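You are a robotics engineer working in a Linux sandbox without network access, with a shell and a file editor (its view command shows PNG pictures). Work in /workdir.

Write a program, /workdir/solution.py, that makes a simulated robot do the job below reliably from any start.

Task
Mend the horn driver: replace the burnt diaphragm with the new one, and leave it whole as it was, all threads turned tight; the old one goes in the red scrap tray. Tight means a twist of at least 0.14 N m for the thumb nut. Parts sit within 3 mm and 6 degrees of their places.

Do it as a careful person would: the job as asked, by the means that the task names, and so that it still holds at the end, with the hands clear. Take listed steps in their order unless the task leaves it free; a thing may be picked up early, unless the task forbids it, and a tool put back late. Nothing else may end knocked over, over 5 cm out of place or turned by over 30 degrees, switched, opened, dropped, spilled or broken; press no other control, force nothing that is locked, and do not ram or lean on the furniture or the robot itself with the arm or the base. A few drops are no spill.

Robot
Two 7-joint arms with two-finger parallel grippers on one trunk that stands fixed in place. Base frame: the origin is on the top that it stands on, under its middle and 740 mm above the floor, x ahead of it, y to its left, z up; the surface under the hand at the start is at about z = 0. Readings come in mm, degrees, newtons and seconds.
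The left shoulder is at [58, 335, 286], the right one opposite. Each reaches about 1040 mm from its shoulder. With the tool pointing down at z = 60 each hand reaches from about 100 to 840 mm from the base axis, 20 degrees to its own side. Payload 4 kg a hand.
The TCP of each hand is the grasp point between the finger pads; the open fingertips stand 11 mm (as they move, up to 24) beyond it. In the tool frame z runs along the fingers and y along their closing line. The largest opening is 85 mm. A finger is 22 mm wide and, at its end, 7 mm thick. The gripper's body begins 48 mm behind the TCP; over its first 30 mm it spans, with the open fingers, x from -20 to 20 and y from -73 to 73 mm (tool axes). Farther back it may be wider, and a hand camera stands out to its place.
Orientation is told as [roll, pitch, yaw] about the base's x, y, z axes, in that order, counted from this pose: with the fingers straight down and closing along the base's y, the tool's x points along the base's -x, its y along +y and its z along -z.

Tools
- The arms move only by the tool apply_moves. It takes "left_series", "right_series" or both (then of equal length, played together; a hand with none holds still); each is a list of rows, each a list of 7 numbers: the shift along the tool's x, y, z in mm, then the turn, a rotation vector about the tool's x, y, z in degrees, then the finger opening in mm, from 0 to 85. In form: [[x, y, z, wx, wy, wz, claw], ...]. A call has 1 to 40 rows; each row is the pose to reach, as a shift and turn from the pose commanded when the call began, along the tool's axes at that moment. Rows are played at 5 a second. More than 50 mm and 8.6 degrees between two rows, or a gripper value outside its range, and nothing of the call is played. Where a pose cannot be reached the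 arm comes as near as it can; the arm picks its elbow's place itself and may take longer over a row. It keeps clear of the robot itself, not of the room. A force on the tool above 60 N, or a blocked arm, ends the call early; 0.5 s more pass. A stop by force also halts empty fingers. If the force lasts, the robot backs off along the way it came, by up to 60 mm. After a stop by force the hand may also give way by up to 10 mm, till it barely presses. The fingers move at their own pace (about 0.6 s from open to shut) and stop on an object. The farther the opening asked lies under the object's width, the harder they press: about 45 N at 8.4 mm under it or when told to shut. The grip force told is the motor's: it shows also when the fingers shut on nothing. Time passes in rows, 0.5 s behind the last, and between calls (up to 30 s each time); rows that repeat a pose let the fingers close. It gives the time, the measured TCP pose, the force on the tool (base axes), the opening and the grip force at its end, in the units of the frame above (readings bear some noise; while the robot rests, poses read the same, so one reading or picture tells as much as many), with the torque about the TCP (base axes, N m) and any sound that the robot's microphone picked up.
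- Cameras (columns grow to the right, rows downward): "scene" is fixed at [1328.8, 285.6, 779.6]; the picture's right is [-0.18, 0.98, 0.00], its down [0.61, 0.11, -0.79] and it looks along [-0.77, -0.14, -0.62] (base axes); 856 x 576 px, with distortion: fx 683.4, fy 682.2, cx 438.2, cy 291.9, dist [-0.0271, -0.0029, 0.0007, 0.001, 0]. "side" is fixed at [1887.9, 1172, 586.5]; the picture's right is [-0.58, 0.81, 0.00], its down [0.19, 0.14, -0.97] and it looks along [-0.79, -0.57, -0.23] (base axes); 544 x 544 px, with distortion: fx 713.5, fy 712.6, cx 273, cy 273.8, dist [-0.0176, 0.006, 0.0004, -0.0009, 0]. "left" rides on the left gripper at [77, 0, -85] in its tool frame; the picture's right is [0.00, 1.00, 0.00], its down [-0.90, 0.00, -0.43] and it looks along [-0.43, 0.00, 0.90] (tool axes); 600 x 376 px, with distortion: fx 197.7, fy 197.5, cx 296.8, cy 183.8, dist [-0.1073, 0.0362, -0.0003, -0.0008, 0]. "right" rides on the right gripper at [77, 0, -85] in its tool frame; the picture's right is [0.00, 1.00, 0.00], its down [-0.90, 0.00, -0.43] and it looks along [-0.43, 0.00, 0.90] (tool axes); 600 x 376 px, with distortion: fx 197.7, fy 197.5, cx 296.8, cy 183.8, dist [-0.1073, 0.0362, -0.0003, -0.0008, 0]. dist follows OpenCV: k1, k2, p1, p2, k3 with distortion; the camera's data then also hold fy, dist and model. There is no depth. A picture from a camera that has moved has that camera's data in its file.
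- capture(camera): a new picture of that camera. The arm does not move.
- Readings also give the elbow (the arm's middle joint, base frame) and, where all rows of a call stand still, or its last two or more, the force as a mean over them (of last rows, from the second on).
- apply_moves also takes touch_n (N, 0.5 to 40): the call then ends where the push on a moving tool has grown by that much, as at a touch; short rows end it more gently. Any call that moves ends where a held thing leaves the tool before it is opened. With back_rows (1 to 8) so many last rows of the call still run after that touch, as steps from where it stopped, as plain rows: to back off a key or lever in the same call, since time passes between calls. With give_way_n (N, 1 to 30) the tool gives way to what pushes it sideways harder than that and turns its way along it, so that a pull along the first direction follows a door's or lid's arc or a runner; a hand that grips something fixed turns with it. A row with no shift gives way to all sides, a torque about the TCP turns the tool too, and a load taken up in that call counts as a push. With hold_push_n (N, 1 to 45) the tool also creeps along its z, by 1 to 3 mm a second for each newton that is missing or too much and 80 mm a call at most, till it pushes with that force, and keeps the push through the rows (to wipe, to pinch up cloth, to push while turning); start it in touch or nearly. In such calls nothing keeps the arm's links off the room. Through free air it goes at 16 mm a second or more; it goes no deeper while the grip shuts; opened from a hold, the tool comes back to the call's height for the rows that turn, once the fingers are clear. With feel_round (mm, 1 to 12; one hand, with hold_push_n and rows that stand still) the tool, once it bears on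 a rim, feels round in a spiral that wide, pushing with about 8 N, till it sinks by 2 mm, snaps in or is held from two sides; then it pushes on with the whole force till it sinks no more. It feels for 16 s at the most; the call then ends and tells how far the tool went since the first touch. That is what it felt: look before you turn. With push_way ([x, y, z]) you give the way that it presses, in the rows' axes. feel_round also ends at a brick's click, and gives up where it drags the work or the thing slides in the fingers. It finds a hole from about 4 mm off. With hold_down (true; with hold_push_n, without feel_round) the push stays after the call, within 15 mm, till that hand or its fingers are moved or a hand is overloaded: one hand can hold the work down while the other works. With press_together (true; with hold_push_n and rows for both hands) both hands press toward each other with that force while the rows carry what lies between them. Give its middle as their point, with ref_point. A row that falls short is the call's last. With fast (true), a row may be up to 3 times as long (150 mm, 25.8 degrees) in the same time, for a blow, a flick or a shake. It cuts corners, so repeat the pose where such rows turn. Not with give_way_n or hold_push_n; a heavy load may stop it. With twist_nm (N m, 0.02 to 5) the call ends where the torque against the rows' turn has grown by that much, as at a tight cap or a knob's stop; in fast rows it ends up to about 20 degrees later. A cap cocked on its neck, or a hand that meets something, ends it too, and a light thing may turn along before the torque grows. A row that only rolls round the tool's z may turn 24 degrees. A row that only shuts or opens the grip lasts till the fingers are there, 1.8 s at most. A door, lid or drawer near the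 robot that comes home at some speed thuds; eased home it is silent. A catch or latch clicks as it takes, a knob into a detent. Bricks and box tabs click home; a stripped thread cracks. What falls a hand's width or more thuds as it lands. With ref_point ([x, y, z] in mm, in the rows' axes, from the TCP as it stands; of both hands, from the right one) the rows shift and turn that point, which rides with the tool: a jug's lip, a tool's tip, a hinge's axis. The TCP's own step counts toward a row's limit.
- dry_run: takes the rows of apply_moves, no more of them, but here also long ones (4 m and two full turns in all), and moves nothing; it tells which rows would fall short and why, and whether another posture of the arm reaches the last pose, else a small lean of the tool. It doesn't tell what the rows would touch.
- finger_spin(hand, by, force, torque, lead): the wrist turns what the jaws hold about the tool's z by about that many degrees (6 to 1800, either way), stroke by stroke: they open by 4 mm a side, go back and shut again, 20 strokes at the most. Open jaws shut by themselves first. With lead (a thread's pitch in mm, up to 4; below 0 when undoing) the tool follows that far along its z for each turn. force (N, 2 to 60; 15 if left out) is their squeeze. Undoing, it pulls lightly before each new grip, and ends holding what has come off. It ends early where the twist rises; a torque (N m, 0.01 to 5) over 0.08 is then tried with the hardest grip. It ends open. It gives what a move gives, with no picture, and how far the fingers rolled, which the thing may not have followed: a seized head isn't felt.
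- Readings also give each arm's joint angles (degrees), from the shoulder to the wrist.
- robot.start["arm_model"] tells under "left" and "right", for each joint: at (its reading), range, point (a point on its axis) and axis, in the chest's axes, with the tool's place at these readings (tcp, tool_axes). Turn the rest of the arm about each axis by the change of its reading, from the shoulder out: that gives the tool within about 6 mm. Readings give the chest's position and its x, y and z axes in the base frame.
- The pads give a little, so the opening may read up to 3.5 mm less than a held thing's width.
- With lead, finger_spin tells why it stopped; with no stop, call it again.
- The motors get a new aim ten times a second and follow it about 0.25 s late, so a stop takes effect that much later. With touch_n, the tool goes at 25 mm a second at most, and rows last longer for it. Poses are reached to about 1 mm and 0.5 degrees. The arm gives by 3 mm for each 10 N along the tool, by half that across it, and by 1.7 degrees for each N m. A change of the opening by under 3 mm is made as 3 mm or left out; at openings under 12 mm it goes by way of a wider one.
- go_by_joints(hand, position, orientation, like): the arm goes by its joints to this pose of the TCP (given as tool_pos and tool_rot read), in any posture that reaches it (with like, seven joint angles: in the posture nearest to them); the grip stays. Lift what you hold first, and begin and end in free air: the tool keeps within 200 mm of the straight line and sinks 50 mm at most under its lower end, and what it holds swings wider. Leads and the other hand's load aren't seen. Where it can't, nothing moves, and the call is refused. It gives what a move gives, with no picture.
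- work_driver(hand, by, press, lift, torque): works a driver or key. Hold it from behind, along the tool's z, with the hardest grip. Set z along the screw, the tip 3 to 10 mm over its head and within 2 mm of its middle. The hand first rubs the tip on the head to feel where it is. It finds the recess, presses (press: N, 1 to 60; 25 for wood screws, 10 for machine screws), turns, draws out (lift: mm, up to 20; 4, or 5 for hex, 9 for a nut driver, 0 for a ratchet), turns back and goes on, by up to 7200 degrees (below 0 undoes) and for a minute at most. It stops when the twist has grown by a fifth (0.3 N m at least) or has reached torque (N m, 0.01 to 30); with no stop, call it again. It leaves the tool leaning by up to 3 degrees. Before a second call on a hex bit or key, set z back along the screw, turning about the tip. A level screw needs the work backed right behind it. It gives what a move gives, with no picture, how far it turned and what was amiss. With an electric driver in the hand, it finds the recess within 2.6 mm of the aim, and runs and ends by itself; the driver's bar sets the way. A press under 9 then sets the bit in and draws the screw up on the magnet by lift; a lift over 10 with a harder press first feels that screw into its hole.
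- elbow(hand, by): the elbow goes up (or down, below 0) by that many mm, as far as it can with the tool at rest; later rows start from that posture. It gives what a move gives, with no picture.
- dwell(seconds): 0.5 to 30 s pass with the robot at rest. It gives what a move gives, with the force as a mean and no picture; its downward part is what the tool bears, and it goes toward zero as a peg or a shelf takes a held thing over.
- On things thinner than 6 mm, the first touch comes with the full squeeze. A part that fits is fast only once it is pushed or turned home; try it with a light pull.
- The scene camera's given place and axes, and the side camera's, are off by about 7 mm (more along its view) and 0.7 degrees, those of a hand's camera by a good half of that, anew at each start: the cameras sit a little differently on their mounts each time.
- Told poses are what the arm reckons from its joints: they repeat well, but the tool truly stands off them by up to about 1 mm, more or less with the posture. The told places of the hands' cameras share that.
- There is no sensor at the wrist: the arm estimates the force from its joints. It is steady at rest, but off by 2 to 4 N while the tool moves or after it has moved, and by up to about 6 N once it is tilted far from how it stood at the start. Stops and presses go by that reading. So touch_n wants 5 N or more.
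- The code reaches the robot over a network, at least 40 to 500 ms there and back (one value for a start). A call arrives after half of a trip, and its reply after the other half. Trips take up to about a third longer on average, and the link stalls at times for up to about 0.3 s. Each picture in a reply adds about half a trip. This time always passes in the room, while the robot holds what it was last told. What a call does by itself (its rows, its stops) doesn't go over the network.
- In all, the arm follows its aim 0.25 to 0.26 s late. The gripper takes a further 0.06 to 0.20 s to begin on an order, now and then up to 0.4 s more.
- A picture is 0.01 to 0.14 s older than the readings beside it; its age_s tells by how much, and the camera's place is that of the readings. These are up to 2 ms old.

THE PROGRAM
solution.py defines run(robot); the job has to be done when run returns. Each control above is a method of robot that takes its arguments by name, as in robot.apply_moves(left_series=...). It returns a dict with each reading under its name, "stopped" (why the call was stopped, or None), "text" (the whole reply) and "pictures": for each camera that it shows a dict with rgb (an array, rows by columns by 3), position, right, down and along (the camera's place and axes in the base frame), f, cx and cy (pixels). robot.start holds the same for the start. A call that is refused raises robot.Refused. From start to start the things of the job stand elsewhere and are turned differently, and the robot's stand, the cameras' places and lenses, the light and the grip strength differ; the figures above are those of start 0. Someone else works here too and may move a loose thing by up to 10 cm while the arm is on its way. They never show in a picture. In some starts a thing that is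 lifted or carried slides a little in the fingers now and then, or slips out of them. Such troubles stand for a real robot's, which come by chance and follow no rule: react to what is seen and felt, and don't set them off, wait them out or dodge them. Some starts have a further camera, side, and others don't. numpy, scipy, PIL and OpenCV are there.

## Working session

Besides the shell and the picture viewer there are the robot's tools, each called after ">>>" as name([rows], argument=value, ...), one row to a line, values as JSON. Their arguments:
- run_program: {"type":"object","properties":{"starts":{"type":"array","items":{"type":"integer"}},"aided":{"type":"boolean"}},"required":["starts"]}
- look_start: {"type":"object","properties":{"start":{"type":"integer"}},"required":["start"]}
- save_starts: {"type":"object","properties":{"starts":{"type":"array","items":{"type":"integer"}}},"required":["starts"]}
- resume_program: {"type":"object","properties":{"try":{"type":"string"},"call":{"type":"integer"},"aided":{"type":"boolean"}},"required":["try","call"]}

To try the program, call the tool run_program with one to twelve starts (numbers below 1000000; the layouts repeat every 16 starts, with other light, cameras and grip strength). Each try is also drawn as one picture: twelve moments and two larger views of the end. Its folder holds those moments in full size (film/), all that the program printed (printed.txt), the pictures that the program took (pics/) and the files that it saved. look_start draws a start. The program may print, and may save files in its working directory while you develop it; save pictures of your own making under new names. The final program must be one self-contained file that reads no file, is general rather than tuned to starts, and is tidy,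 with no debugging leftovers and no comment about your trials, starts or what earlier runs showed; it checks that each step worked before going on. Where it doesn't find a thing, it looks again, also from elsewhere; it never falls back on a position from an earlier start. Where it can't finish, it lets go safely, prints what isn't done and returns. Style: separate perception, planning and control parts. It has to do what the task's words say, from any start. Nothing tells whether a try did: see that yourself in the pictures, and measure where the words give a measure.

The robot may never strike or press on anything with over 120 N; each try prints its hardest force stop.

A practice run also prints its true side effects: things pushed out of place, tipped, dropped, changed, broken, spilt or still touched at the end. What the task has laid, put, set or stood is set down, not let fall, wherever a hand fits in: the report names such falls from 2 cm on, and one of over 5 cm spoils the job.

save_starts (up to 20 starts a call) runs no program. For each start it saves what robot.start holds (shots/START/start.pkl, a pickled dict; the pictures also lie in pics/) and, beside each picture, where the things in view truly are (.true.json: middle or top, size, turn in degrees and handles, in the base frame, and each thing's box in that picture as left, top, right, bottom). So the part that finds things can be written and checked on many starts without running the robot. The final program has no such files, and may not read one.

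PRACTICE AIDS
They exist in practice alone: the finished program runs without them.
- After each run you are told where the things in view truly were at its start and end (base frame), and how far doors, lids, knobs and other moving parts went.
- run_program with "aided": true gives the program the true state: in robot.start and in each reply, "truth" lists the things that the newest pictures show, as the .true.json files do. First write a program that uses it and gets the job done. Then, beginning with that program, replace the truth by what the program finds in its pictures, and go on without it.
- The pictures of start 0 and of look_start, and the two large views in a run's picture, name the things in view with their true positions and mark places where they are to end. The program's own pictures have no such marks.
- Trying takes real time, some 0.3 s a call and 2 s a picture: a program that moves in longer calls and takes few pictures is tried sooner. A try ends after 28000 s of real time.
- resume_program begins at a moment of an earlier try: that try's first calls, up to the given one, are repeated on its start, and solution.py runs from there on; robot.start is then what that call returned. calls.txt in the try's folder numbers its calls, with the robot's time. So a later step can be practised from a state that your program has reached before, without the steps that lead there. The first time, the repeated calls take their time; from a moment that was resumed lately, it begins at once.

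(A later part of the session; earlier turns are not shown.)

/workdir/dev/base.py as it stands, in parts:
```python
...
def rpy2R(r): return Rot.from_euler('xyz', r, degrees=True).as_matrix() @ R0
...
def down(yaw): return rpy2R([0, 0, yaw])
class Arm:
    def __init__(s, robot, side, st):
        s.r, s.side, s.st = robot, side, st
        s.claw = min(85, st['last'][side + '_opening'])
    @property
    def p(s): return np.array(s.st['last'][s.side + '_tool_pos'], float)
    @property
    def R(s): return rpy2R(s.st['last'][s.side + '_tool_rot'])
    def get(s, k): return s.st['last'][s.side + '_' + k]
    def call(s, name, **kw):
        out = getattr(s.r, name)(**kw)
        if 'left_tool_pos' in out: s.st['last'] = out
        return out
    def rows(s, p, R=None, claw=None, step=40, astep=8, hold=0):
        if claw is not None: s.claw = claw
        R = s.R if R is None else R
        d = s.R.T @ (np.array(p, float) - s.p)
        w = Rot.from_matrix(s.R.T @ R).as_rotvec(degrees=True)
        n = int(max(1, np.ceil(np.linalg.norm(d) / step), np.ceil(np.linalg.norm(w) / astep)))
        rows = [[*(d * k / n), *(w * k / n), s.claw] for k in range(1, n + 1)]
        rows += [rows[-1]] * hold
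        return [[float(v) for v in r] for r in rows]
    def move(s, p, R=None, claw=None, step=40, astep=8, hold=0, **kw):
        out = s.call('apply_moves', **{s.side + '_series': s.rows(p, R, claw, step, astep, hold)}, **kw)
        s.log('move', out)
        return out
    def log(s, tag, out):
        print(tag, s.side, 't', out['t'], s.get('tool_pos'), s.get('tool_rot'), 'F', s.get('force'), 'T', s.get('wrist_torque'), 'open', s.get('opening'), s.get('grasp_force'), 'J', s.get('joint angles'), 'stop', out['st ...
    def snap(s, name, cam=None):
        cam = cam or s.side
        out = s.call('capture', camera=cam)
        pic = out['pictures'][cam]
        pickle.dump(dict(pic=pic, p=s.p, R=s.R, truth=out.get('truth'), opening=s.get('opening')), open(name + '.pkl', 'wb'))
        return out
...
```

View /tmp/a.png

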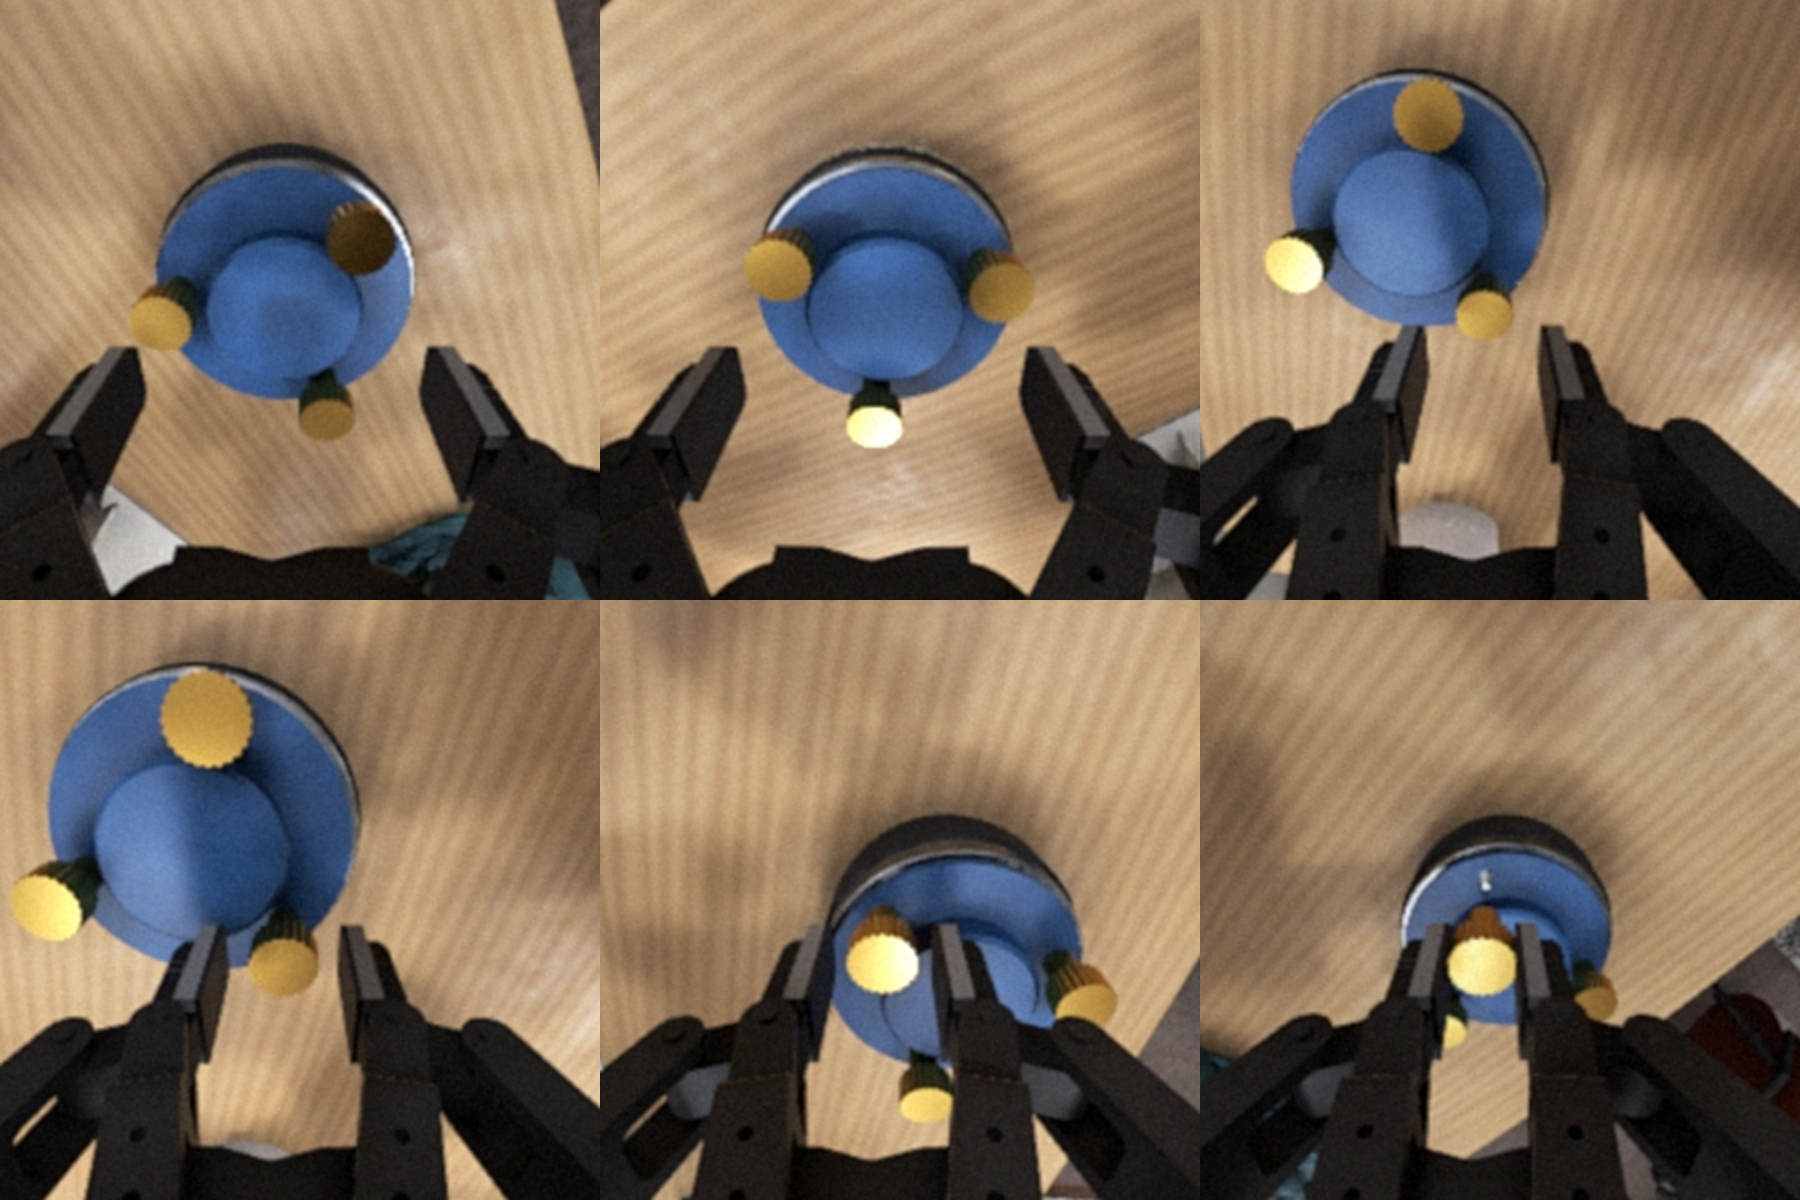

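```bash
cd /workdir; cat >> dev/base.py <<'EOF'
def short(T, keys=('nut', 'diaph', 'cover')):
    T = T['things'] if isinstance(T, dict) else T
    return [(t['name'][:9], t.get('centre'), t.get('yaw'), t.get('tilt'), t.get('foot_top_z')) for t in T if any(k in t['name'] for k in keys) or t['name'] == 'horn driver']
EOF
cat dev/base.py > solution.py; cat >> solution.py <<'EOF'
def run(robot):
    st = {'last': robot.start}
    L, R = Arm(robot, 'left', st), Arm(robot, 'right', st)
    L.claw = 15
    drv = np.array([361.7, 375.0]); yaw = 143.3
    nuts = [drv[:2] + 42 * np.array([np.cos(a), np.sin(a)]) for a in np.radians(yaw + np.array([90, 210, 330]))]
    parks = [(250, 220), (300, 220), (350, 220)]
    def park(p):
        L.move([*p, 135], down(-180)); L.move([*p, 50], down(-180)); L.snap(f'held{p[0]}')
        L.move([*p, 30], down(-180), step=1.5, touch_n=5)
        L.move(L.p, claw=36, hold=1)
        L.move([*p, 135], down(-180)); o = L.snap(f'parked{p[0]}'); print(short(o['truth']))
    park(parks[0])
    for i, (rate, span) in ((1, (20, 180)), (2, (12, 180))):
        n = nuts[i]
        L.move([*n, 135], down(-270), claw=32); L.move([*n, 98], down(-270), step=10)
        for k in range(14):
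            m = span // rate
            dz = 0.8 * span / 360
            rows = [[0, 0, 0, 0, 0, 0, 15]] + [[0, 0, 0, 0, 0, -rate * j, 15] for j in range(1, m + 1)] + [[0, 0, 0, 0, 0, -span, 15]]
            o = L.call('apply_moves', left_series=rows); L.log('stroke', o)
            if k >= 11:
                z0 = L.p[2]
                o = L.call('apply_moves', left_series=[[0, 0, -j, 0, 0, 0, 15] for j in range(1, 7)], touch_n=5); L.log('pull', o)
                if not o['stopped']: break
                L.claw = 15; L.move([*L.p[:2], z0])
            rows = [[0, 0, 0, 0, 0, 0, 32]] + [[0, 0, 0, 0, 0, 20 * j, 32] for j in range(1, 10)] + [[0, 0, -dz, 0, 0, span, 32]]
            o = L.call('apply_moves', left_series=rows); L.log('back', o)
        o = L.snap(f'off{i}'); print(short(o['truth']))
        L.claw = 15
        L.move([*n, 135])
        park(parks[i])
    L.move([*drv, 130], down(-180), claw=85); L.snap('cover130')
    L.move([*drv, 100], down(-180), claw=85); L.snap('cover100')
    # fingers between the studs
    g = yaw - 360 + 90
    L.move([*drv, 100], down(g), claw=70)
    L.move([*drv, 80], down(g), step=5); L.snap('cover80')
    L.move(L.p, claw=40, hold=2); L.snap('cover_grip')
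    L.move([*drv, 120], down(g), step=5); o = L.snap('cover_up'); print(short(o['truth']))
    L.move([230, 420, 120], down(g)); L.move([230, 420, 35], down(g)); L.move([230, 420, 15], down(g), step=1.5, touch_n=5)
    L.move(L.p, claw=75, hold=1); L.move([230, 420, 130], down(g), claw=85); o = L.snap('cover_parked'); print(short(o['truth']))
    for y in (-90, -180, -270):
        L.move([*drv, 100], down(y)); o = L.snap(f'open{-y}')
    print(o['truth'])
EOF
```

```text
(no output)
```

>>> resume_program(try="003_start0", call=39, aided=true)

```text
start 0: the program crashed; ended at 262 s after 4 calls; force stops 0; side effects: w thumb0 is still touched; picture: runs/004_start0/film.png
truly, at the start (base frame, mm): horn driver middle [362.0, 375.0, 34.0], turned 144.0 degrees; new diaphragm middle [733.0, -318.0, 27.0], turned -1.0 degrees; driver back cover middle [362.0, 375.0, 62.0], turned 144.0 degrees; thumb nut middle [337.0, 341.0, 71.0], turned 144.0 degrees; thumb nut middle [404.0, 370.0, 71.0], turned 144.0 degrees; thumb nut middle [345.0, 413.0, 71.0], turned 144.0 degrees; red scrap tray top [766.0, -183.0, 15.0], turned -2.0 degrees; horn driver leaflet middle [606.0, 76.0, 133.0], turned 4.0 degrees; teal tour t-shirt middle [734.0, 349.0, 41.0], its own corners (two of the hem, then the upper outer ends) [[690.0, 213.0, 2.0], [716.0, 349.0, 1.0], [811.0, 263.0, 3.0], [655.0, 279.0, 1.0]], the middle of its top edge [743.0, 488.0, 9.0], 13% lying open
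truly, at the end (base frame, mm): horn driver middle [362.0, 375.0, 34.0], turned 143.0 degrees; new diaphragm middle [733.0, -318.0, 27.0], turned -1.0 degrees; driver back cover middle [362.0, 375.0, 62.0], turned 143.0 degrees; thumb nut middle [320.0, 318.0, 110.0], turned 21.0 degrees; thumb nut middle [403.0, 370.0, 71.0], turned 144.0 degrees; thumb nut middle [345.0, 413.0, 71.0], turned 144.0 degrees; red scrap tray top [766.0, -183.0, 15.0], turned -2.0 degrees; horn driver leaflet middle [606.0, 76.0, 133.0], turned 4.0 degrees; teal tour t-shirt middle [734.0, 349.0, 41.0], its own corners (two of the hem, then the upper outer ends) [[690.0, 213.0, 2.0], [716.0, 349.0, 1.0], [811.0, 263.0, 3.0], [655.0, 279.0, 1.0]], the middle of its top edge [743.0, 488.0, 9.0], 13% lying open
move left t 260.7 [320.2, 318.6, 137.4] [-0.9, -0.2, 65.8] F [0.3, -0.5, 1.5] T [0.08, -0.08, 0.04] open 21.2 27.2 J [64.5, 49.9, 105.7, 135.9, -52.0, 71.3, -174.9] stop None []
move left t 261.6 [319.7, 318.2, 137.7] [-0.9, -0.2, 65.7] F [0.6, -1.2, 1.7] T [0.2, 0.03, 0.01] open 21.2 27.8 J [64.6, 49.9, 105.7, 135.9, -51.9, 71.3, -175.0] stop None []
Traceback (most recent call last):
  File "solution.py", line 59, in run
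    park(parks[0])
    ~~~~^^^^^^^^^^
  File "solution.py", line 56, in park
    L.move([*p, 30], down(-180), step=1.5, touch_n=5)
    ~~~~~~^^^^^^^^^^^^^^^^^^^^^^^^^^^^^^^^^^^^^^^^^^^
  File "solution.py", line 30, in move
    out = s.call('apply_moves', **{s.side + '_series': s.rows(p, R, claw, step, astep, hold)}, **kw)
  File "solution.py", line 17, in call
    out = getattr(s.r, name)(**kw)
Refused: the rows must be a list of 1 to 40 entries
```

```bash
cd /workdir/runs; ls; cd $(ls -d */ | tail -1); cut -c1-260 printed.txt | sed 's/ stop None \[\]//; s/left //'
```

```text
002_start0
003_start0
004_start0
move t 260.7 [320.2, 318.6, 137.4] [-0.9, -0.2, 65.8] F [0.3, -0.5, 1.5] T [0.08, -0.08, 0.04] open 21.2 27.2 J [64.5, 49.9, 105.7, 135.9, -52.0, 71.3, -174.9]
move t 261.6 [319.7, 318.2, 137.7] [-0.9, -0.2, 65.7] F [0.6, -1.2, 1.7] T [0.2, 0.03, 0.01] open 21.2 27.8 J [64.6, 49.9, 105.7, 135.9, -51.9, 71.3, -175.0]
Traceback (most recent call last):
  File "solution.py", line 59, in run
    park(parks[0])
    ~~~~^^^^^^^^^^
  File "solution.py", line 56, in park
    L.move([*p, 30], down(-180), step=1.5, touch_n=5)
    ~~~~~~^^^^^^^^^^^^^^^^^^^^^^^^^^^^^^^^^^^^^^^^^^^
  File "solution.py", line 30, in move
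    out = s.call('apply_moves', **{s.side + '_series': s.rows(p, R, claw, step, astep, hold)}, **kw)
  File "solution.py", line 17, in call
    out = getattr(s.r, name)(**kw)
Refused: the rows must be a list of 1 to 40 entries
```

```bash
cd /workdir; ls -la --time-style=full-iso runs/003_start0 runs/004_start0 | cut -c24-120 | grep -E "solution|printed|cal0|lifted|film.png|held"; python3 - <<'EOF'
s=open('dev/base.py').read()
s=s.replace("""    def move(s, p, R=None""","""    @property
    def yaw(s):
        sg = 1 if s.side == 'left' else -1
        phi = np.degrees(np.arctan2(s.p[1] - 330 * sg, s.p[0] - 60))
        est = phi - 180 - sg * s.get('joint angles')[6]
        y = s.get('tool_rot')[2]
        return y + 360 * np.round((est - y) / 360)
    def go(s, p, yaw=None, claw=None, step=40, astep=8, hold=0, **kw):
        if claw is not None: s.claw = claw
        y0 = s.yaw; yaw = y0 if yaw is None else yaw
        p0, R, rp = s.p, s.R, np.array(s.get('tool_rot')[:2])
        p = np.array(p, float)
        n = int(min(40 - hold, max(1, np.ceil(np.linalg.norm(p - p0) / step), np.ceil(abs(yaw - y0) / astep))))
        rows = []
        for k in range(1, n + 1):
            u = k / n
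            Rk = rpy2R([*(rp * (1 - u)), y0 + u * (yaw - y0)])
            rows.append([float(v) for v in (*(R.T @ (p - p0) * u), *Rot.from_matrix(R.T @ Rk).as_rotvec(degrees=True), s.claw)])
        out = s.call('apply_moves', **{s.side + '_series': rows + [rows[-1]] * hold}, **kw)
        s.log('go', out)
        return out
    def move(s, p, R=None""")
open('dev/base.py','w').write(s)
import re
t=open('solution.py').read(); t=t[t.index('def run(robot)'):]
t=t.replace('L.move(','L.go(')
t=re.sub(r'down\(([^)]*)\)',r'\1',t)
open('solution.py','w').write(s+t)
EOF
```

```text
t  679067 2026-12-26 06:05:50.173406256 +0000 cal0.pkl
t 1536223 1970-01-01 00:00:00.000000000 +0000 film.png
t  679067 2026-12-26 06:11:31.890060863 +0000 lifted.pkl
t   11147 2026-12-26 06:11:31.890060863 +0000 printed.txt
t    4010 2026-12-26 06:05:42.496877227 +0000 solution.py
t 1541147 1970-01-01 00:00:00.000000000 +0000 film.png
t  679067 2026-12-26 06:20:32.262919740 +0000 held250.pkl
t    1288 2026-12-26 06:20:32.283116450 +0000 printed.txt
t    5061 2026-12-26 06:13:55.683800552 +0000 solution.py
```

>>> resume_program(try="003_start0", call=39, aided=true)

```text
start 0: the program ran to its end; ended at 538 s after 108 calls; force stops 0; side effects: none; picture: runs/005_start0/film.png
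truly, at the start (base frame, mm): horn driver middle [362.0, 375.0, 34.0], turned 144.0 degrees; new diaphragm middle [733.0, -318.0, 27.0], turned -1.0 degrees; driver back cover middle [362.0, 375.0, 62.0], turned 144.0 degrees; thumb nut middle [337.0, 341.0, 71.0], turned 144.0 degrees; thumb nut middle [404.0, 370.0, 71.0], turned 144.0 degrees; thumb nut middle [345.0, 413.0, 71.0], turned 144.0 degrees; red scrap tray top [766.0, -183.0, 15.0], turned -2.0 degrees; horn driver leaflet middle [606.0, 76.0, 133.0], turned 4.0 degrees; teal tour t-shirt middle [734.0, 349.0, 41.0], its own corners (two of the hem, then the upper outer ends) [[690.0, 213.0, 2.0], [716.0, 349.0, 1.0], [811.0, 263.0, 3.0], [655.0, 279.0, 1.0]], the middle of its top edge [743.0, 488.0, 9.0], 13% lying open
truly, at the end (base frame, mm): horn driver middle [361.0, 374.0, 34.0], turned 143.0 degrees; new diaphragm middle [733.0, -318.0, 27.0], turned -1.0 degrees; driver back cover middle [232.0, 421.0, 10.0], turned 144.0 degrees; thumb nut middle [251.0, 219.0, 14.0], turned 135.0 degrees; thumb nut middle [301.0, 219.0, 14.0], turned -136.0 degrees; thumb nut middle [351.0, 220.0, 14.0], turned -135.0 degrees; burnt diaphragm middle [362.0, 375.0, 59.0], turned 143.0 degrees; red scrap tray top [766.0, -183.0, 15.0], turned -2.0 degrees; horn driver leaflet middle [606.0, 76.0, 133.0], turned 4.0 degrees; teal tour t-shirt middle [734.0, 349.0, 41.0], its own corners (two of the hem, then the upper outer ends) [[690.0, 213.0, 2.0], [716.0, 349.0, 1.0], [811.0, 263.0, 3.0], [655.0, 279.0, 1.0]], the middle of its top edge [743.0, 488.0, 9.0], 13% lying open
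] stop None []
[('horn driv', [361.0, 374.0, 34.0], 143.0, 0, [0.0, 67.0]), ('new diaph', [733.0, -318.0, 27.0], -1.0, 0, [20.0, 33.0]), ('driver ba', [232.0, 421.0, 10.0], 144.0, 0, [0.0, 19.0]), ('thumb nut', [251.0, 219.0, 14.0], 135.0, 0, [0.0, 28.0]), ('thumb nut', [301.0, 219.0, 14.0], -136.0, 0, [0.0, 28.0]), ('thumb nut', [351.0, 220.0, 14.0], -135.0, 0, [0.0, 28.0]), ('burnt dia', [362.0, 375.0, 59.0], 143.0, 0, [52.0, 65.0])]
go left t 531.0 [362.7, 374.9, 100.1] [0.0, 0.0, -89.7] F [1.2, 0.9, 1.1] T [-0.2, -0.01, -0.02] open 85.3 0.3 J [-53.4, 36.5, -63.2, 127.7, 48.4, 45.3, -133.2] stop None []
go left t 534.5 [361.5, 375.7, 100.4] [0.3, 0.0, 179.9] F [1.5, -2.1, 2.0] T [0.32, 0.05, -0.1] open 85.3 0.1 J [-59.7, 52.8, -83.0, 127.6, 61.8, 63.3, -58.6] stop None []
go left t 537.9 [361.7, 374.6, 100.0] [-0.2, -0.2, 89.7] F [1.0, -0.9, 1.4] T [0.1, 0.12, -0.03] open 85.3 0.0 J [-58.3, 67.4, -96.1, 127.9, 68.6, 81.0, 21.2] stop None []
[{'name': 'horn driver', 'centre': [361.0, 374.0, 34.0], 'size': [115.0, 115.0, 67.0], 'yaw': 143.0, 'tilt': 0, 'foot_top_z': [0.0, 67.0]}, {'name': 'new diaphragm', 'centre': [733.0, -318.0, 27.0], 'size': [50.0, 50.0, 13.0], 'yaw': -1.0, 'tilt': 0, 'foot_top_z': [20.0, 33.0]}, {'name': 'driver back cover', 'centre': [232.0, 421.0, 10.0], 'size': [104.0, 104.0, 19.0], 'yaw': 144.0, 'tilt': 0, 'foot_top_z': [0.0, 19.0]}, {'name': 'thumb nut', 'centre': [251.0, 219.0, 14.0], 'size': [22.0, 22.0, 28.0], 'yaw': 135.0, 'tilt': 0, 'foot_top_z': [0.0, 28.0]}, {'name': 'thumb nut', 'centre': [301.0, 219.0, 14.0], 'size': [22.0, 22.0, 28.0], 'yaw': -136.0, 'tilt': 0, 'foot_top_z': [0.0, 28.0]}, {'name': 'thumb nut', 'centre': [351.0, 220.0, 14.0], 'size': [22.0, 22.0, 28.0], 'yaw': -135.0, 'tilt': 0, 'foot_top_z': [0.0, 28.0]}, {'name': 'burnt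 diaphragm', 'centre': [362.0, 375.0, 59.0], 'size': [50.0, 50.0, 13.0], 'yaw': 143.0, 'tilt': 0, 'foot_top_z': [52.0, 65.0]}, {'name': 'red scrap tray', 'top': [766.0, -183.0, 15.0], 'size': [104.0, 90.0], 'yaw': -2.0}, {'name': 'horn driver leaflet', 'centre': [606.0, 76.0, 133.0], 'size': [420.0, 193.0, 265.0], 'yaw': 4.0, 'tilt': 0, 'foot_top_z': [0.0, 265.0]}, {'name': 'teal tour t-shirt', 'centre': [734.0, 349.0, 41.0], 'corners': [[735.0, 489.0, 2.0], [615.0, 354.0, 7.0], [692.0, 209.0, 12.0], [847.0, 334.0, 29.0]], 'top_z': 141.0, 'own_corners': [[690.0, 213.0, 2.0], [716.0, 349.0, 1.0], [811.0, 263.0, 3.0], [655.0, 279.0, 1.0]], 'lies_open': 0.13, 'neck': [743.0, 488.0, 9.0]}]
```

```bash
cd /workdir/runs; ls; cd $(ls -d */ | tail -1); cut -c1-400 printed.txt | sed 's/ stop None \[\]//; s/left //; s/ J \[.*\]//'
```

```text
002_start0
003_start0
004_start0
005_start0
go t 265.5 [250.7, 219.6, 134.4] [0.0, 0.1, -179.6] F [1.8, -0.3, 0.0] T [0.17, 0.24, 0.14] open 21.2 27.2
go t 272.1 [250.7, 218.7, 50.5] [0.1, -0.2, 179.5] F [0.4, -0.7, 1.2] T [0.13, 0.11, 0.05] open 21.2 27.9
go t 273.7 [251.7, 219.0, 48.4] [0.0, -0.2, 179.5] F [1.5, -0.6, 1.2] T [0.03, 0.18, 0.12] open 21.2 27.9
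go t 274.9 [251.7, 219.0, 48.3] [0.1, -0.3, -180.0] F [2.1, -0.9, 0.9] T [0.14, 0.22, 0.06] open 36.4 0.0
go t 276.2 [249.2, 219.4, 135.2] [-0.1, 0.1, 179.9] F [-0.1, -0.2, 0.6] T [0.1, -0.09, 0.03] open 36.4 0.2
[('horn driv', [362.0, 375.0, 34.0], 143.0, 0, [0.0, 67.0]), ('new diaph', [733.0, -318.0, 27.0], -1.0, 0, [20.0, 33.0]), ('driver ba', [362.0, 375.0, 62.0], 143.0, 0, [52.0, 71.0]), ('thumb nut', [251.0, 219.0, 14.0], 135.0, 0, [0.0, 28.0]), ('thumb nut', [403.0, 370.0, 71.0], 144.0, 0, [57.0, 85.0]), ('thumb nut', [345.0, 413.0, 71.0], 144.0, 0, [57.0, 85.0])]
go t 279.7 [404.0, 370.7, 134.7] [0.0, -0.1, 89.8] F [0.4, -0.8, 2.5] T [0.06, -0.11, -0.07] open 32.4 0.1
go t 281.2 [403.3, 369.6, 97.9] [0.0, -0.3, 90.0] F [0.2, -1.1, 0.1] T [0.1, -0.04, 0.14] open 32.4 0.0
stroke t 284.9 [403.4, 370.5, 97.2] [0.2, 0.2, -89.5] F [-1.1, 2.0, 1.9] T [0.03, -0.11, 0.02] open 21.2 25.3
back t 288.5 [403.5, 369.7, 98.5] [-0.1, 0.0, 90.1] F [0.8, -0.5, 1.9] T [0.07, 0.1, -0.07] open 32.4 0.1
stroke t 291.9 [403.2, 370.0, 98.3] [0.2, -0.1, -89.2] F [-0.6, 3.9, 2.1] T [0.01, -0.13, -0.05] open 21.2 26.3
back t 295.2 [403.3, 369.4, 98.8] [-0.1, 0.1, 90.3] F [0.2, -0.9, 0.5] T [0.08, -0.12, 0.11] open 32.4 0.1
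stroke t 298.5 [403.2, 369.8, 98.8] [0.1, 0.2, -89.5] F [-0.1, 2.0, 1.7] T [0.24, -0.07, 0.01] open 21.2 26.1
back t 301.8 [403.7, 369.4, 99.8] [-0.3, 0.0, 90.2] F [1.5, -1.2, 1.9] T [0.15, 0.29, 0.03] open 32.4 0.1
stroke t 305.3 [403.4, 369.8, 99.5] [0.1, 0.2, -89.4] F [-0.3, 2.8, 1.2] T [0.23, -0.15, 0.12] open 21.2 26.3
back t 308.6 [403.7, 369.3, 100.2] [0.0, -0.2, 90.0] F [1.7, -2.8, 1.5] T [0.33, 0.23, 0.06] open 32.4 0.1
stroke t 312.3 [403.1, 370.2, 99.8] [0.1, 0.3, -89.2] F [-1.7, 3.7, 1.2] T [-0.06, -0.2, 0.09] open 21.2 26.1
back t 315.6 [403.7, 369.4, 100.4] [-0.2, 0.1, 89.9] F [0.2, 0.5, 1.0] T [-0.07, 0.05, 0.07] open 32.4 0.0
stroke t 318.9 [403.2, 369.9, 100.0] [0.2, 0.3, -89.2] F [0.2, 4.4, 0.9] T [-0.06, 0.24, -0.03] open 21.2 26.4
back t 322.4 [403.8, 369.6, 100.9] [0.1, 0.1, 90.0] F [1.8, -0.2, 0.0] T [-0.02, 0.12, -0.06] open 32.4 0.1
stroke t 326.1 [403.3, 369.6, 100.8] [0.0, 0.0, -89.7] F [-0.3, -0.1, 0.9] T [0.21, 0.0, 0.01] open 21.2 26.7
back t 329.4 [403.8, 370.0, 101.4] [-0.2, 0.1, 90.3] F [1.6, 0.0, 2.5] T [0.02, 0.17, 0.09] open 32.4 0.0
stroke t 332.9 [403.3, 369.5, 101.5] [0.1, 0.1, -89.7] F [0.4, 1.0, 1.3] T [0.13, 0.2, -0.03] open 21.2 26.0
back t 336.3 [403.3, 369.4, 100.9] [-0.1, 0.1, 90.0] F [-1.2, -1.0, -0.1] T [0.05, -0.11, 0.09] open 32.4 0.0
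stroke t 339.6 [403.2, 369.6, 101.2] [0.2, 0.1, -89.9] F [0.2, 0.2, 2.4] T [0.09, 0.1, -0.03] open 21.2 26.5
back t 343.2 [403.4, 370.3, 102.1] [-0.3, 0.1, 90.0] F [0.4, 0.1, 0.2] T [-0.13, -0.03, 0.09] open 32.4 0.1
stroke t 346.6 [403.3, 369.4, 102.0] [0.1, 0.2, -89.8] F [0.8, 0.5, 2.4] T [0.16, 0.1, 0.07] open 21.2 26.9
back t 349.9 [404.0, 369.4, 102.8] [-0.2, 0.0, 90.1] F [1.9, -0.4, 2.6] T [0.0, 0.32, -0.06] open 32.4 0.1
stroke t 353.2 [403.3, 369.7, 102.4] [0.1, 0.0, -89.7] F [-0.4, -0.2, 0.0] T [0.29, -0.04, 0.03] open 21.2 26.5
back t 356.6 [403.6, 369.9, 102.8] [-0.2, 0.0, 90.1] F [0.9, -0.3, 1.2] T [-0.04, 0.02, 0.13] open 32.4 0.0
stroke t 359.9 [403.3, 369.3, 102.7] [0.2, 0.1, -90.0] F [-0.1, 1.4, 0.0] T [-0.01, -0.01, 0.04] open 21.2 26.8
pull t 361.2 [403.3, 369.3, 102.7] [0.2, 0.1, -90.1] F [0.3, 0.3, 0.1] T [0.05, 0.01, 0.02] open 21.2 26.2
go t 362.2 [403.4, 369.3, 102.7] [-0.1, 0.0, -89.7] F [-0.1, -0.4, 0.2] T [0.05, -0.14, -0.01] open 21.2 27.0
back t 365.5 [403.6, 370.1, 103.3] [0.0, 0.1, 90.0] F [1.2, -0.7, 1.6] T [0.2, 0.18, -0.14] open 32.4 0.0
stroke t 368.8 [403.8, 369.4, 103.5] [-0.1, -0.1, -89.7] F [0.2, -0.8, 1.6] T [0.11, -0.02, 0.08] open 21.2 26.1
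pull t 370.8 [403.5, 369.8, 109.5] [-0.1, -0.1, -89.8] F [-0.3, -1.4, -0.6] T [0.28, -0.03, 0.21] open 21.2 26.2
[('horn driv', [362.0, 374.0, 34.0], 143.0, 0, [0.0, 67.0]), ('new diaph', [733.0, -318.0, 27.0], -1.0, 0, [20.0, 33.0]), ('driver ba', [362.0, 374.0, 62.0], 143.0, 0, [52.0, 71.0]), ('thumb nut', [251.0, 219.0, 14.0], 135.0, 0, [0.0, 28.0]), ('thumb nut', [403.0, 370.0, 82.0], -45.0, 1, [68.0, 96.0]), ('thumb nut', [345.0, 413.0, 71.0], 143.0, 0, [57.0, 85.0])]
go t 372.0 [403.0, 369.9, 134.8] [-0.2, -0.1, -89.8] F [0.5, -1.9, -0.9] T [0.38, -0.04, -0.12] open 21.2 26.5
go t 375.2 [299.9, 220.6, 134.1] [-0.2, 0.2, 179.7] F [1.3, 0.2, 2.0] T [0.11, 0.21, -0.02] open 21.2 26.2
go t 376.5 [300.0, 219.6, 50.0] [0.0, -0.1, -179.6] F [0.5, -0.5, 0.3] T [0.15, 0.04, 0.06] open 21.2 26.6
go t 379.2 [300.4, 219.1, 41.5] [0.1, 0.0, -180.0] F [0.0, -0.6, 1.6] T [0.07, 0.07, 0.08] open 21.2 26.3
go t 380.4 [300.4, 219.1, 41.5] [0.1, 0.0, -180.0] F [0.0, -0.7, 1.2] T [0.09, 0.1, 0.06] open 36.4 0.2
go t 381.7 [299.0, 220.3, 135.6] [0.2, 0.1, -179.9] F [0.2, 0.9, 1.6] T [-0.1, -0.01, -0.06] open 36.4 0.0
[('horn driv', [362.0, 374.0, 34.0], 143.0, 0, [0.0, 67.0]), ('new diaph', [733.0, -318.0, 27.0], -1.0, 0, [20.0, 33.0]), ('driver ba', [362.0, 374.0, 62.0], 143.0, 0, [52.0, 71.0]), ('thumb nut', [251.0, 219.0, 14.0], 135.0, 0, [0.0, 28.0]), ('thumb nut', [301.0, 219.0, 14.0], -136.0, 0, [0.0, 28.0]), ('thumb nut', [345.0, 413.0, 71.0], 143.0, 0, [57.0, 85.0])]
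go t 385.1 [345.8, 414.1, 135.6] [0.0, -0.1, 89.6] F [0.4, -1.2, 1.0] T [0.16, -0.11, -0.06] open 32.4 0.0
go t 386.7 [344.8, 413.1, 97.6] [0.2, -0.2, 90.2] F [0.2, 0.0, 0.8] T [0.1, 0.09, 0.08] open 32.4 0.0
stroke t 391.0 [344.8, 412.9, 98.2] [0.1, 0.1, -89.7] F [0.2, 0.2, 0.1] T [0.01, 0.01, 0.1] open 21.6 26.4
back t 394.3 [345.8, 412.6, 98.4] [-0.1, -0.3, 90.4] F [0.0, 0.4, 0.5] T [-0.18, -0.11, 0.04] open 32.4 0.0
stroke t 398.6 [344.8, 413.5, 98.6] [-0.2, 0.1, -89.4] F [0.9, 2.5, 2.7] T [0.04, 0.24, 0.08] open 21.6 26.4
back t 402.2 [346.2, 412.7, 98.4] [-0.1, -0.3, 90.3] F [0.3, -0.2, 0.6] T [-0.15, -0.16, -0.1] open 32.4 0.0
stroke t 407.0 [344.8, 413.2, 98.5] [-0.2, 0.1, -89.7] F [1.4, 0.1, 1.0] T [-0.08, 0.17, -0.06] open 21.2 26.0
back t 410.7 [345.2, 412.9, 99.2] [0.0, -0.3, 90.3] F [0.4, 0.5, 2.1] T [-0.14, -0.09, -0.01] open 32.4 0.1
stroke t 415.2 [344.9, 413.0, 99.4] [-0.2, 0.3, -89.6] F [-2.7, 0.0, 3.2] T [-0.04, -0.08, -0.02] open 21.2 26.2
back t 419.3 [345.4, 412.4, 99.6] [0.0, -0.4, 90.1] F [0.0, 0.9, 1.0] T [-0.22, 0.05, 0.01] open 32.4 0.0
stroke t 423.9 [344.9, 413.4, 100.3] [-0.2, 0.3, -89.4] F [0.0, 2.6, 5.6] T [0.16, 0.27, -0.03] open 21.2 26.6
back t 428.7 [345.4, 412.9, 99.8] [0.2, -0.2, 90.3] F [2.2, 0.2, 0.3] T [0.1, 0.21, -0.02] open 32.4 0.1
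stroke t 433.2 [344.5, 413.3, 100.4] [-0.1, 0.2, -89.2] F [0.2, 3.3, 3.3] T [0.19, 0.09, -0.09] open 21.2 26.2
back t 437.5 [345.6, 412.8, 99.7] [0.1, -0.1, 90.3] F [-0.3, -2.4, 2.4] T [0.38, -0.01, 0.06] open 32.4 0.1
stroke t 442.0 [345.0, 413.6, 100.4] [-0.1, 0.1, -89.1] F [-0.8, 2.1, 1.6] T [0.21, -0.11, -0.04] open 21.2 26.4
back t 446.4 [345.3, 412.8, 100.7] [0.1, -0.1, 90.2] F [0.5, -0.8, 1.9] T [0.19, 0.13, 0.06] open 32.4 0.0
stroke t 450.8 [345.0, 413.2, 101.2] [-0.2, 0.1, -89.7] F [0.9, -0.2, 2.9] T [0.06, 0.12, -0.07] open 21.2 26.3
back t 455.0 [345.2, 412.9, 100.9] [0.0, 0.0, 90.1] F [2.4, -0.9, 2.7] T [0.11, 0.28, -0.06] open 32.4 0.0
stroke t 459.5 [344.6, 413.2, 101.3] [-0.3, 0.0, -89.7] F [-2.3, -1.2, 2.8] T [0.17, -0.14, 0.0] open 21.2 26.3
back t 463.8 [345.1, 412.5, 101.4] [0.0, -0.1, 90.2] F [1.2, 0.4, 0.9] T [-0.08, 0.1, -0.06] open 32.4 0.1
stroke t 468.1 [344.8, 413.2, 102.0] [-0.3, 0.1, -89.3] F [-1.8, 2.9, 2.8] T [0.04, -0.04, -0.11] open 21.2 26.8
back t 472.3 [345.5, 412.7, 101.6] [0.0, -0.1, 90.1] F [0.7, 0.3, 1.9] T [-0.06, -0.02, 0.03] open 32.4 0.1
stroke t 476.7 [345.0, 413.3, 102.0] [-0.3, 0.0, -89.7] F [-1.1, -0.3, 3.6] T [0.06, 0.18, -0.12] open 21.2 26.1
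back t 480.9 [345.5, 412.4, 102.5] [0.4, -0.4, 90.1] F [0.9, 0.2, 1.6] T [0.11, 0.14, -0.02] open 32.4 0.0
stroke t 485.3 [345.0, 413.1, 102.6] [-0.3, 0.0, -89.6] F [-2.1, 0.0, 2.9] T [0.05, 0.09, -0.09] open 21.2 25.7
pull t 486.8 [344.9, 413.1, 102.6] [-0.2, 0.0, -89.7] F [0.3, 0.1, 2.1] T [0.1, 0.1, -0.08] open 21.2 26.1
go t 487.7 [344.9, 413.1, 102.6] [-0.2, 0.0, -89.7] F [0.7, 0.1, 1.8] T [0.1, 0.11, -0.07] open 21.2 25.5
back t 491.9 [344.9, 413.0, 102.7] [-0.1, -0.4, 90.1] F [0.3, -0.1, 3.1] T [0.03, 0.04, -0.03] open 32.4 0.1
stroke t 496.2 [345.3, 412.8, 102.9] [-0.1, 0.2, -89.7] F [2.3, -0.5, 2.7] T [0.15, 0.43, -0.17] open 21.2 25.8
pull t 498.2 [345.2, 413.0, 108.9] [-0.1, 0.2, -89.7] F [2.2, -0.7, 1.6] T [0.17, 0.29, -0.29] open 21.2 26.5
[('horn driv', [361.0, 374.0, 34.0], 143.0, 0, [0.0, 67.0]), ('new diaph', [733.0, -318.0, 27.0], -1.0, 0, [20.0, 33.0]), ('driver ba', [361.0, 374.0, 62.0], 143.0, 0, [52.0, 71.0]), ('thumb nut', [251.0, 219.0, 14.0], 135.0, 0, [0.0, 28.0]), ('thumb nut', [301.0, 219.0, 14.0], -136.0, 0, [0.0, 28.0]), ('thumb nut', [345.0, 413.0, 82.0], -45.0, 1, [68.0, 96.0])]
go t 499.6 [345.0, 412.8, 135.2] [-0.1, 0.1, -89.7] F [0.9, 0.2, -0.3] T [-0.12, 0.01, -0.16] open 21.2 26.7
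go t 502.7 [349.9, 220.1, 135.0] [-0.1, 0.1, -180.0] F [-0.4, -0.1, 0.2] T [0.1, -0.05, 0.0] open 21.2 25.7
go t 504.1 [349.7, 219.8, 50.1] [-0.1, 0.1, -179.8] F [1.2, -0.7, 1.2] T [0.07, 0.04, 0.1] open 21.2 26.6
go t 506.9 [350.4, 220.0, 41.2] [0.0, 0.1, -179.9] F [0.3, 1.1, 2.1] T [-0.07, -0.01, 0.1] open 21.2 26.4
go t 508.1 [350.5, 220.0, 41.2] [0.0, 0.1, -179.8] F [0.7, 1.1, 1.5] T [-0.04, -0.02, 0.11] open 36.4 0.2
go t 509.5 [350.0, 220.4, 134.8] [0.2, -0.1, 179.6] F [0.3, -0.5, 2.5] T [0.12, -0.12, -0.05] open 36.4 0.1
[('horn driv', [361.0, 374.0, 34.0], 143.0, 0, [0.0, 67.0]), ('new diaph', [733.0, -318.0, 27.0], -1.0, 0, [20.0, 33.0]), ('driver ba', [361.0, 374.0, 62.0], 143.0, 0, [52.0, 71.0]), ('thumb nut', [251.0, 219.0, 14.0], 135.0, 0, [0.0, 28.0]), ('thumb nut', [301.0, 219.0, 14.0], -136.0, 0, [0.0, 28.0]), ('thumb nut', [351.0, 220.0, 14.0], -135.0, 0, [0.0, 28.0])]
go t 511.4 [362.0, 375.9, 130.5] [0.4, 0.0, -179.9] F [-0.1, -2.7, 1.8] T [0.43, -0.14, 0.03] open 85.3 0.0
go t 512.6 [361.6, 374.8, 99.6] [-0.4, -0.2, -179.9] F [-0.2, 0.9, -0.7] T [-0.1, -0.08, -0.03] open 85.3 0.1
go t 515.0 [361.5, 375.3, 99.8] [0.1, 0.3, -126.5] F [0.1, -0.4, 2.2] T [0.14, -0.2, -0.18] open 70.6 0.1
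go t 516.5 [361.5, 374.2, 80.1] [-0.1, -0.2, -127.2] F [1.4, -0.5, 1.5] T [0.1, 0.05, -0.06] open 70.6 0.1
go t 518.1 [361.6, 374.5, 80.5] [-0.1, -0.1, -127.1] F [1.7, -0.6, 1.7] T [0.17, 0.11, -0.12] open 60.8 44.7
go t 520.8 [362.1, 374.7, 119.3] [0.0, -0.1, -126.7] F [0.5, -0.4, -1.2] T [0.15, -0.06, -0.31] open 60.8 44.8
[('horn driv', [361.0, 374.0, 34.0], 143.0, 0, [0.0, 67.0]), ('new diaph', [733.0, -318.0, 27.0], -1.0, 0, [20.0, 33.0]), ('driver ba', [362.0, 375.0, 100.0], 144.0, 0, [91.0, 110.0]), ('thumb nut', [251.0, 219.0, 14.0], 135.0, 0, [0.0, 28.0]), ('thumb nut', [301.0, 219.0, 14.0], -136.0, 0, [0.0, 28.0]), ('thumb nut', [351.0, 220.0, 14.0], -135.0, 0, [0.0, 28.0])]
go t 522.6 [228.7, 420.4, 119.9] [0.3, 0.2, -126.6] F [0.9, -1.0, 0.2] T [0.24, 0.04, -0.04] open 60.8 44.6
go t 524.7 [230.8, 421.5, 109.9] [0.2, -0.1, -126.8] F [0.7, 0.1, 1.2] T [0.08, 0.0, 0.09] open 60.8 44.8
go t 526.2 [232.8, 421.8, 104.2] [-0.2, -0.5, -126.7] F [0.9, -0.1, 0.1] T [-0.06, 0.04, 0.05] open 60.8 45.0
go t 527.5 [233.4, 421.8, 105.0] [0.2, -0.1, -126.7] F [1.0, -1.3, -0.4] T [0.12, 0.08, -0.14] open 75.2 0.1
go t 528.9 [228.5, 419.8, 129.2] [-0.2, 0.2, -126.7] F [1.8, -1.5, 2.1] T [0.27, 0.06, -0.16] open 85.3 0.2
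[('horn driv', [361.0, 374.0, 34.0], 143.0, 0, [0.0, 67.0]), ('new diaph', [733.0, -318.0, 27.0], -1.0, 0, [20.0, 33.0]), ('driver ba', [232.0, 421.0, 10.0], 144.0, 0, [0.0, 19.0]), ('thumb nut', [251.0, 219.0, 14.0], 135.0, 0, [0.0, 28.0]), ('thumb nut', [301.0, 219.0, 14.0], -136.0, 0, [0.0, 28.0]), ('thumb nut', [351.0, 220.0, 14.0], -135.0, 0, [0.0, 28.0]), ('burnt dia', [362.0, 375.0, 59.0], 
go t 531.0 [362.7, 374.9, 100.1] [0.0, 0.0, -89.7] F [1.2, 0.9, 1.1] T [-0.2, -0.01, -0.02] open 85.3 0.3
go t 534.5 [361.5, 375.7, 100.4] [0.3, 0.0, 179.9] F [1.5, -2.1, 2.0] T [0.32, 0.05, -0.1] open 85.3 0.1
go t 537.9 [361.7, 374.6, 100.0] [-0.2, -0.2, 89.7] F [1.0, -0.9, 1.4] T [0.1, 0.12, -0.03] open 85.3 0.0
[{'name': 'horn driver', 'centre': [361.0, 374.0, 34.0], 'size': [115.0, 115.0, 67.0], 'yaw': 143.0, 'tilt': 0, 'foot_top_z': [0.0, 67.0]}, {'name': 'new diaphragm', 'centre': [733.0, -318.0, 27.0], 'size': [50.0, 50.0, 13.0], 'yaw': -1.0, 'tilt': 0, 'foot_top_z': [20.0, 33.0]}, {'name': 'driver back cover', 'centre': [232.0, 421.0, 10.0], 'size': [104.0, 104.0, 19.0], 'yaw': 144.0, 'tilt': 0, 'fo
```

```bash
cd /workdir/runs/005_start0; grep -E "t (265.5|272.1|273.7|376.5|379.2|506.9|522.6|524.7|526.2|284.9|288.5) " printed.txt | sed 's/F \[.*J/J/' | cut -c1-200; python3 -c "
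import cv2,numpy as np,pickle
def L(n): return cv2.resize(pickle.load(open(n+'.pkl','rb'))['pic']['rgb'][40:340,150:450,::-1],None,fx=2,fy=2,interpolation=cv2.INTER_CUBIC)
cv2.imwrite('/tmp/a.png',np.vstack([np.hstack([L('cover100'),L('cover_up'),L('open90')]),np.hstack([L('open180'),L('held350'),L('parked300')])]))
"
```

```text
go left t 265.5 [250.7, 219.6, 134.4] [0.0, 0.1, -179.6] J [61.0, 6.0, 34.4, 140.8, -5.9, 34.3, -22.4] stop None []
go left t 272.1 [250.7, 218.7, 50.5] [0.1, -0.2, 179.5] J [-19.3, 62.8, -85.9, 145.2, 76.7, 65.5, -121.5] stop None []
go left t 273.7 [251.7, 219.0, 48.4] [0.0, -0.2, 179.5] J [-19.2, 63.9, -86.1, 145.2, 77.2, 66.6, -121.9] stop None []
stroke left t 284.9 [403.4, 370.5, 97.2] [0.2, 0.2, -89.5] J [-10.0, 24.3, -4.1, 122.5, 3.4, 33.0, -87.1] stop None []
back left t 288.5 [403.5, 369.7, 98.5] [-0.1, 0.0, 90.1] J [-53.2, 49.1, -73.8, 120.8, 58.1, 58.9, 37.4] stop None []
go left t 376.5 [300.0, 219.6, 50.0] [0.0, -0.1, -179.6] J [39.0, 26.6, 18.9, 139.8, -29.7, 17.1, 6.4] stop None []
go left t 379.2 [300.4, 219.1, 41.5] [0.1, 0.0, -180.0] J [36.7, 28.1, 16.1, 140.1, -31.3, 14.7, 8.0] stop stopped in row 9 (left hand): the force on the tool changed by as much as was asked; the comm
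go left t 506.9 [350.4, 220.0, 41.2] [0.0, 0.1, -179.9] J [-26.7, 68.1, -82.7, 130.0, 77.2, 70.8, -99.8] stop stopped in row 9 (left hand): the force on the tool changed by as much as was asked; the c
go left t 522.6 [228.7, 420.4, 119.9] [0.3, 0.2, -126.6] J [-84.8, 58.8, -107.9, 144.6, 58.0, 74.1, -113.7] stop None []
go left t 524.7 [230.8, 421.5, 109.9] [0.2, -0.1, -126.8] J [-89.4, 36.3, -86.9, 144.9, 53.5, 47.1, -92.5] stop None []
go left t 526.2 [232.8, 421.8, 104.2] [-0.2, -0.5, -126.7] J [-86.9, 39.4, -86.5, 144.7, 56.1, 49.4, -96.4] stop None []
```

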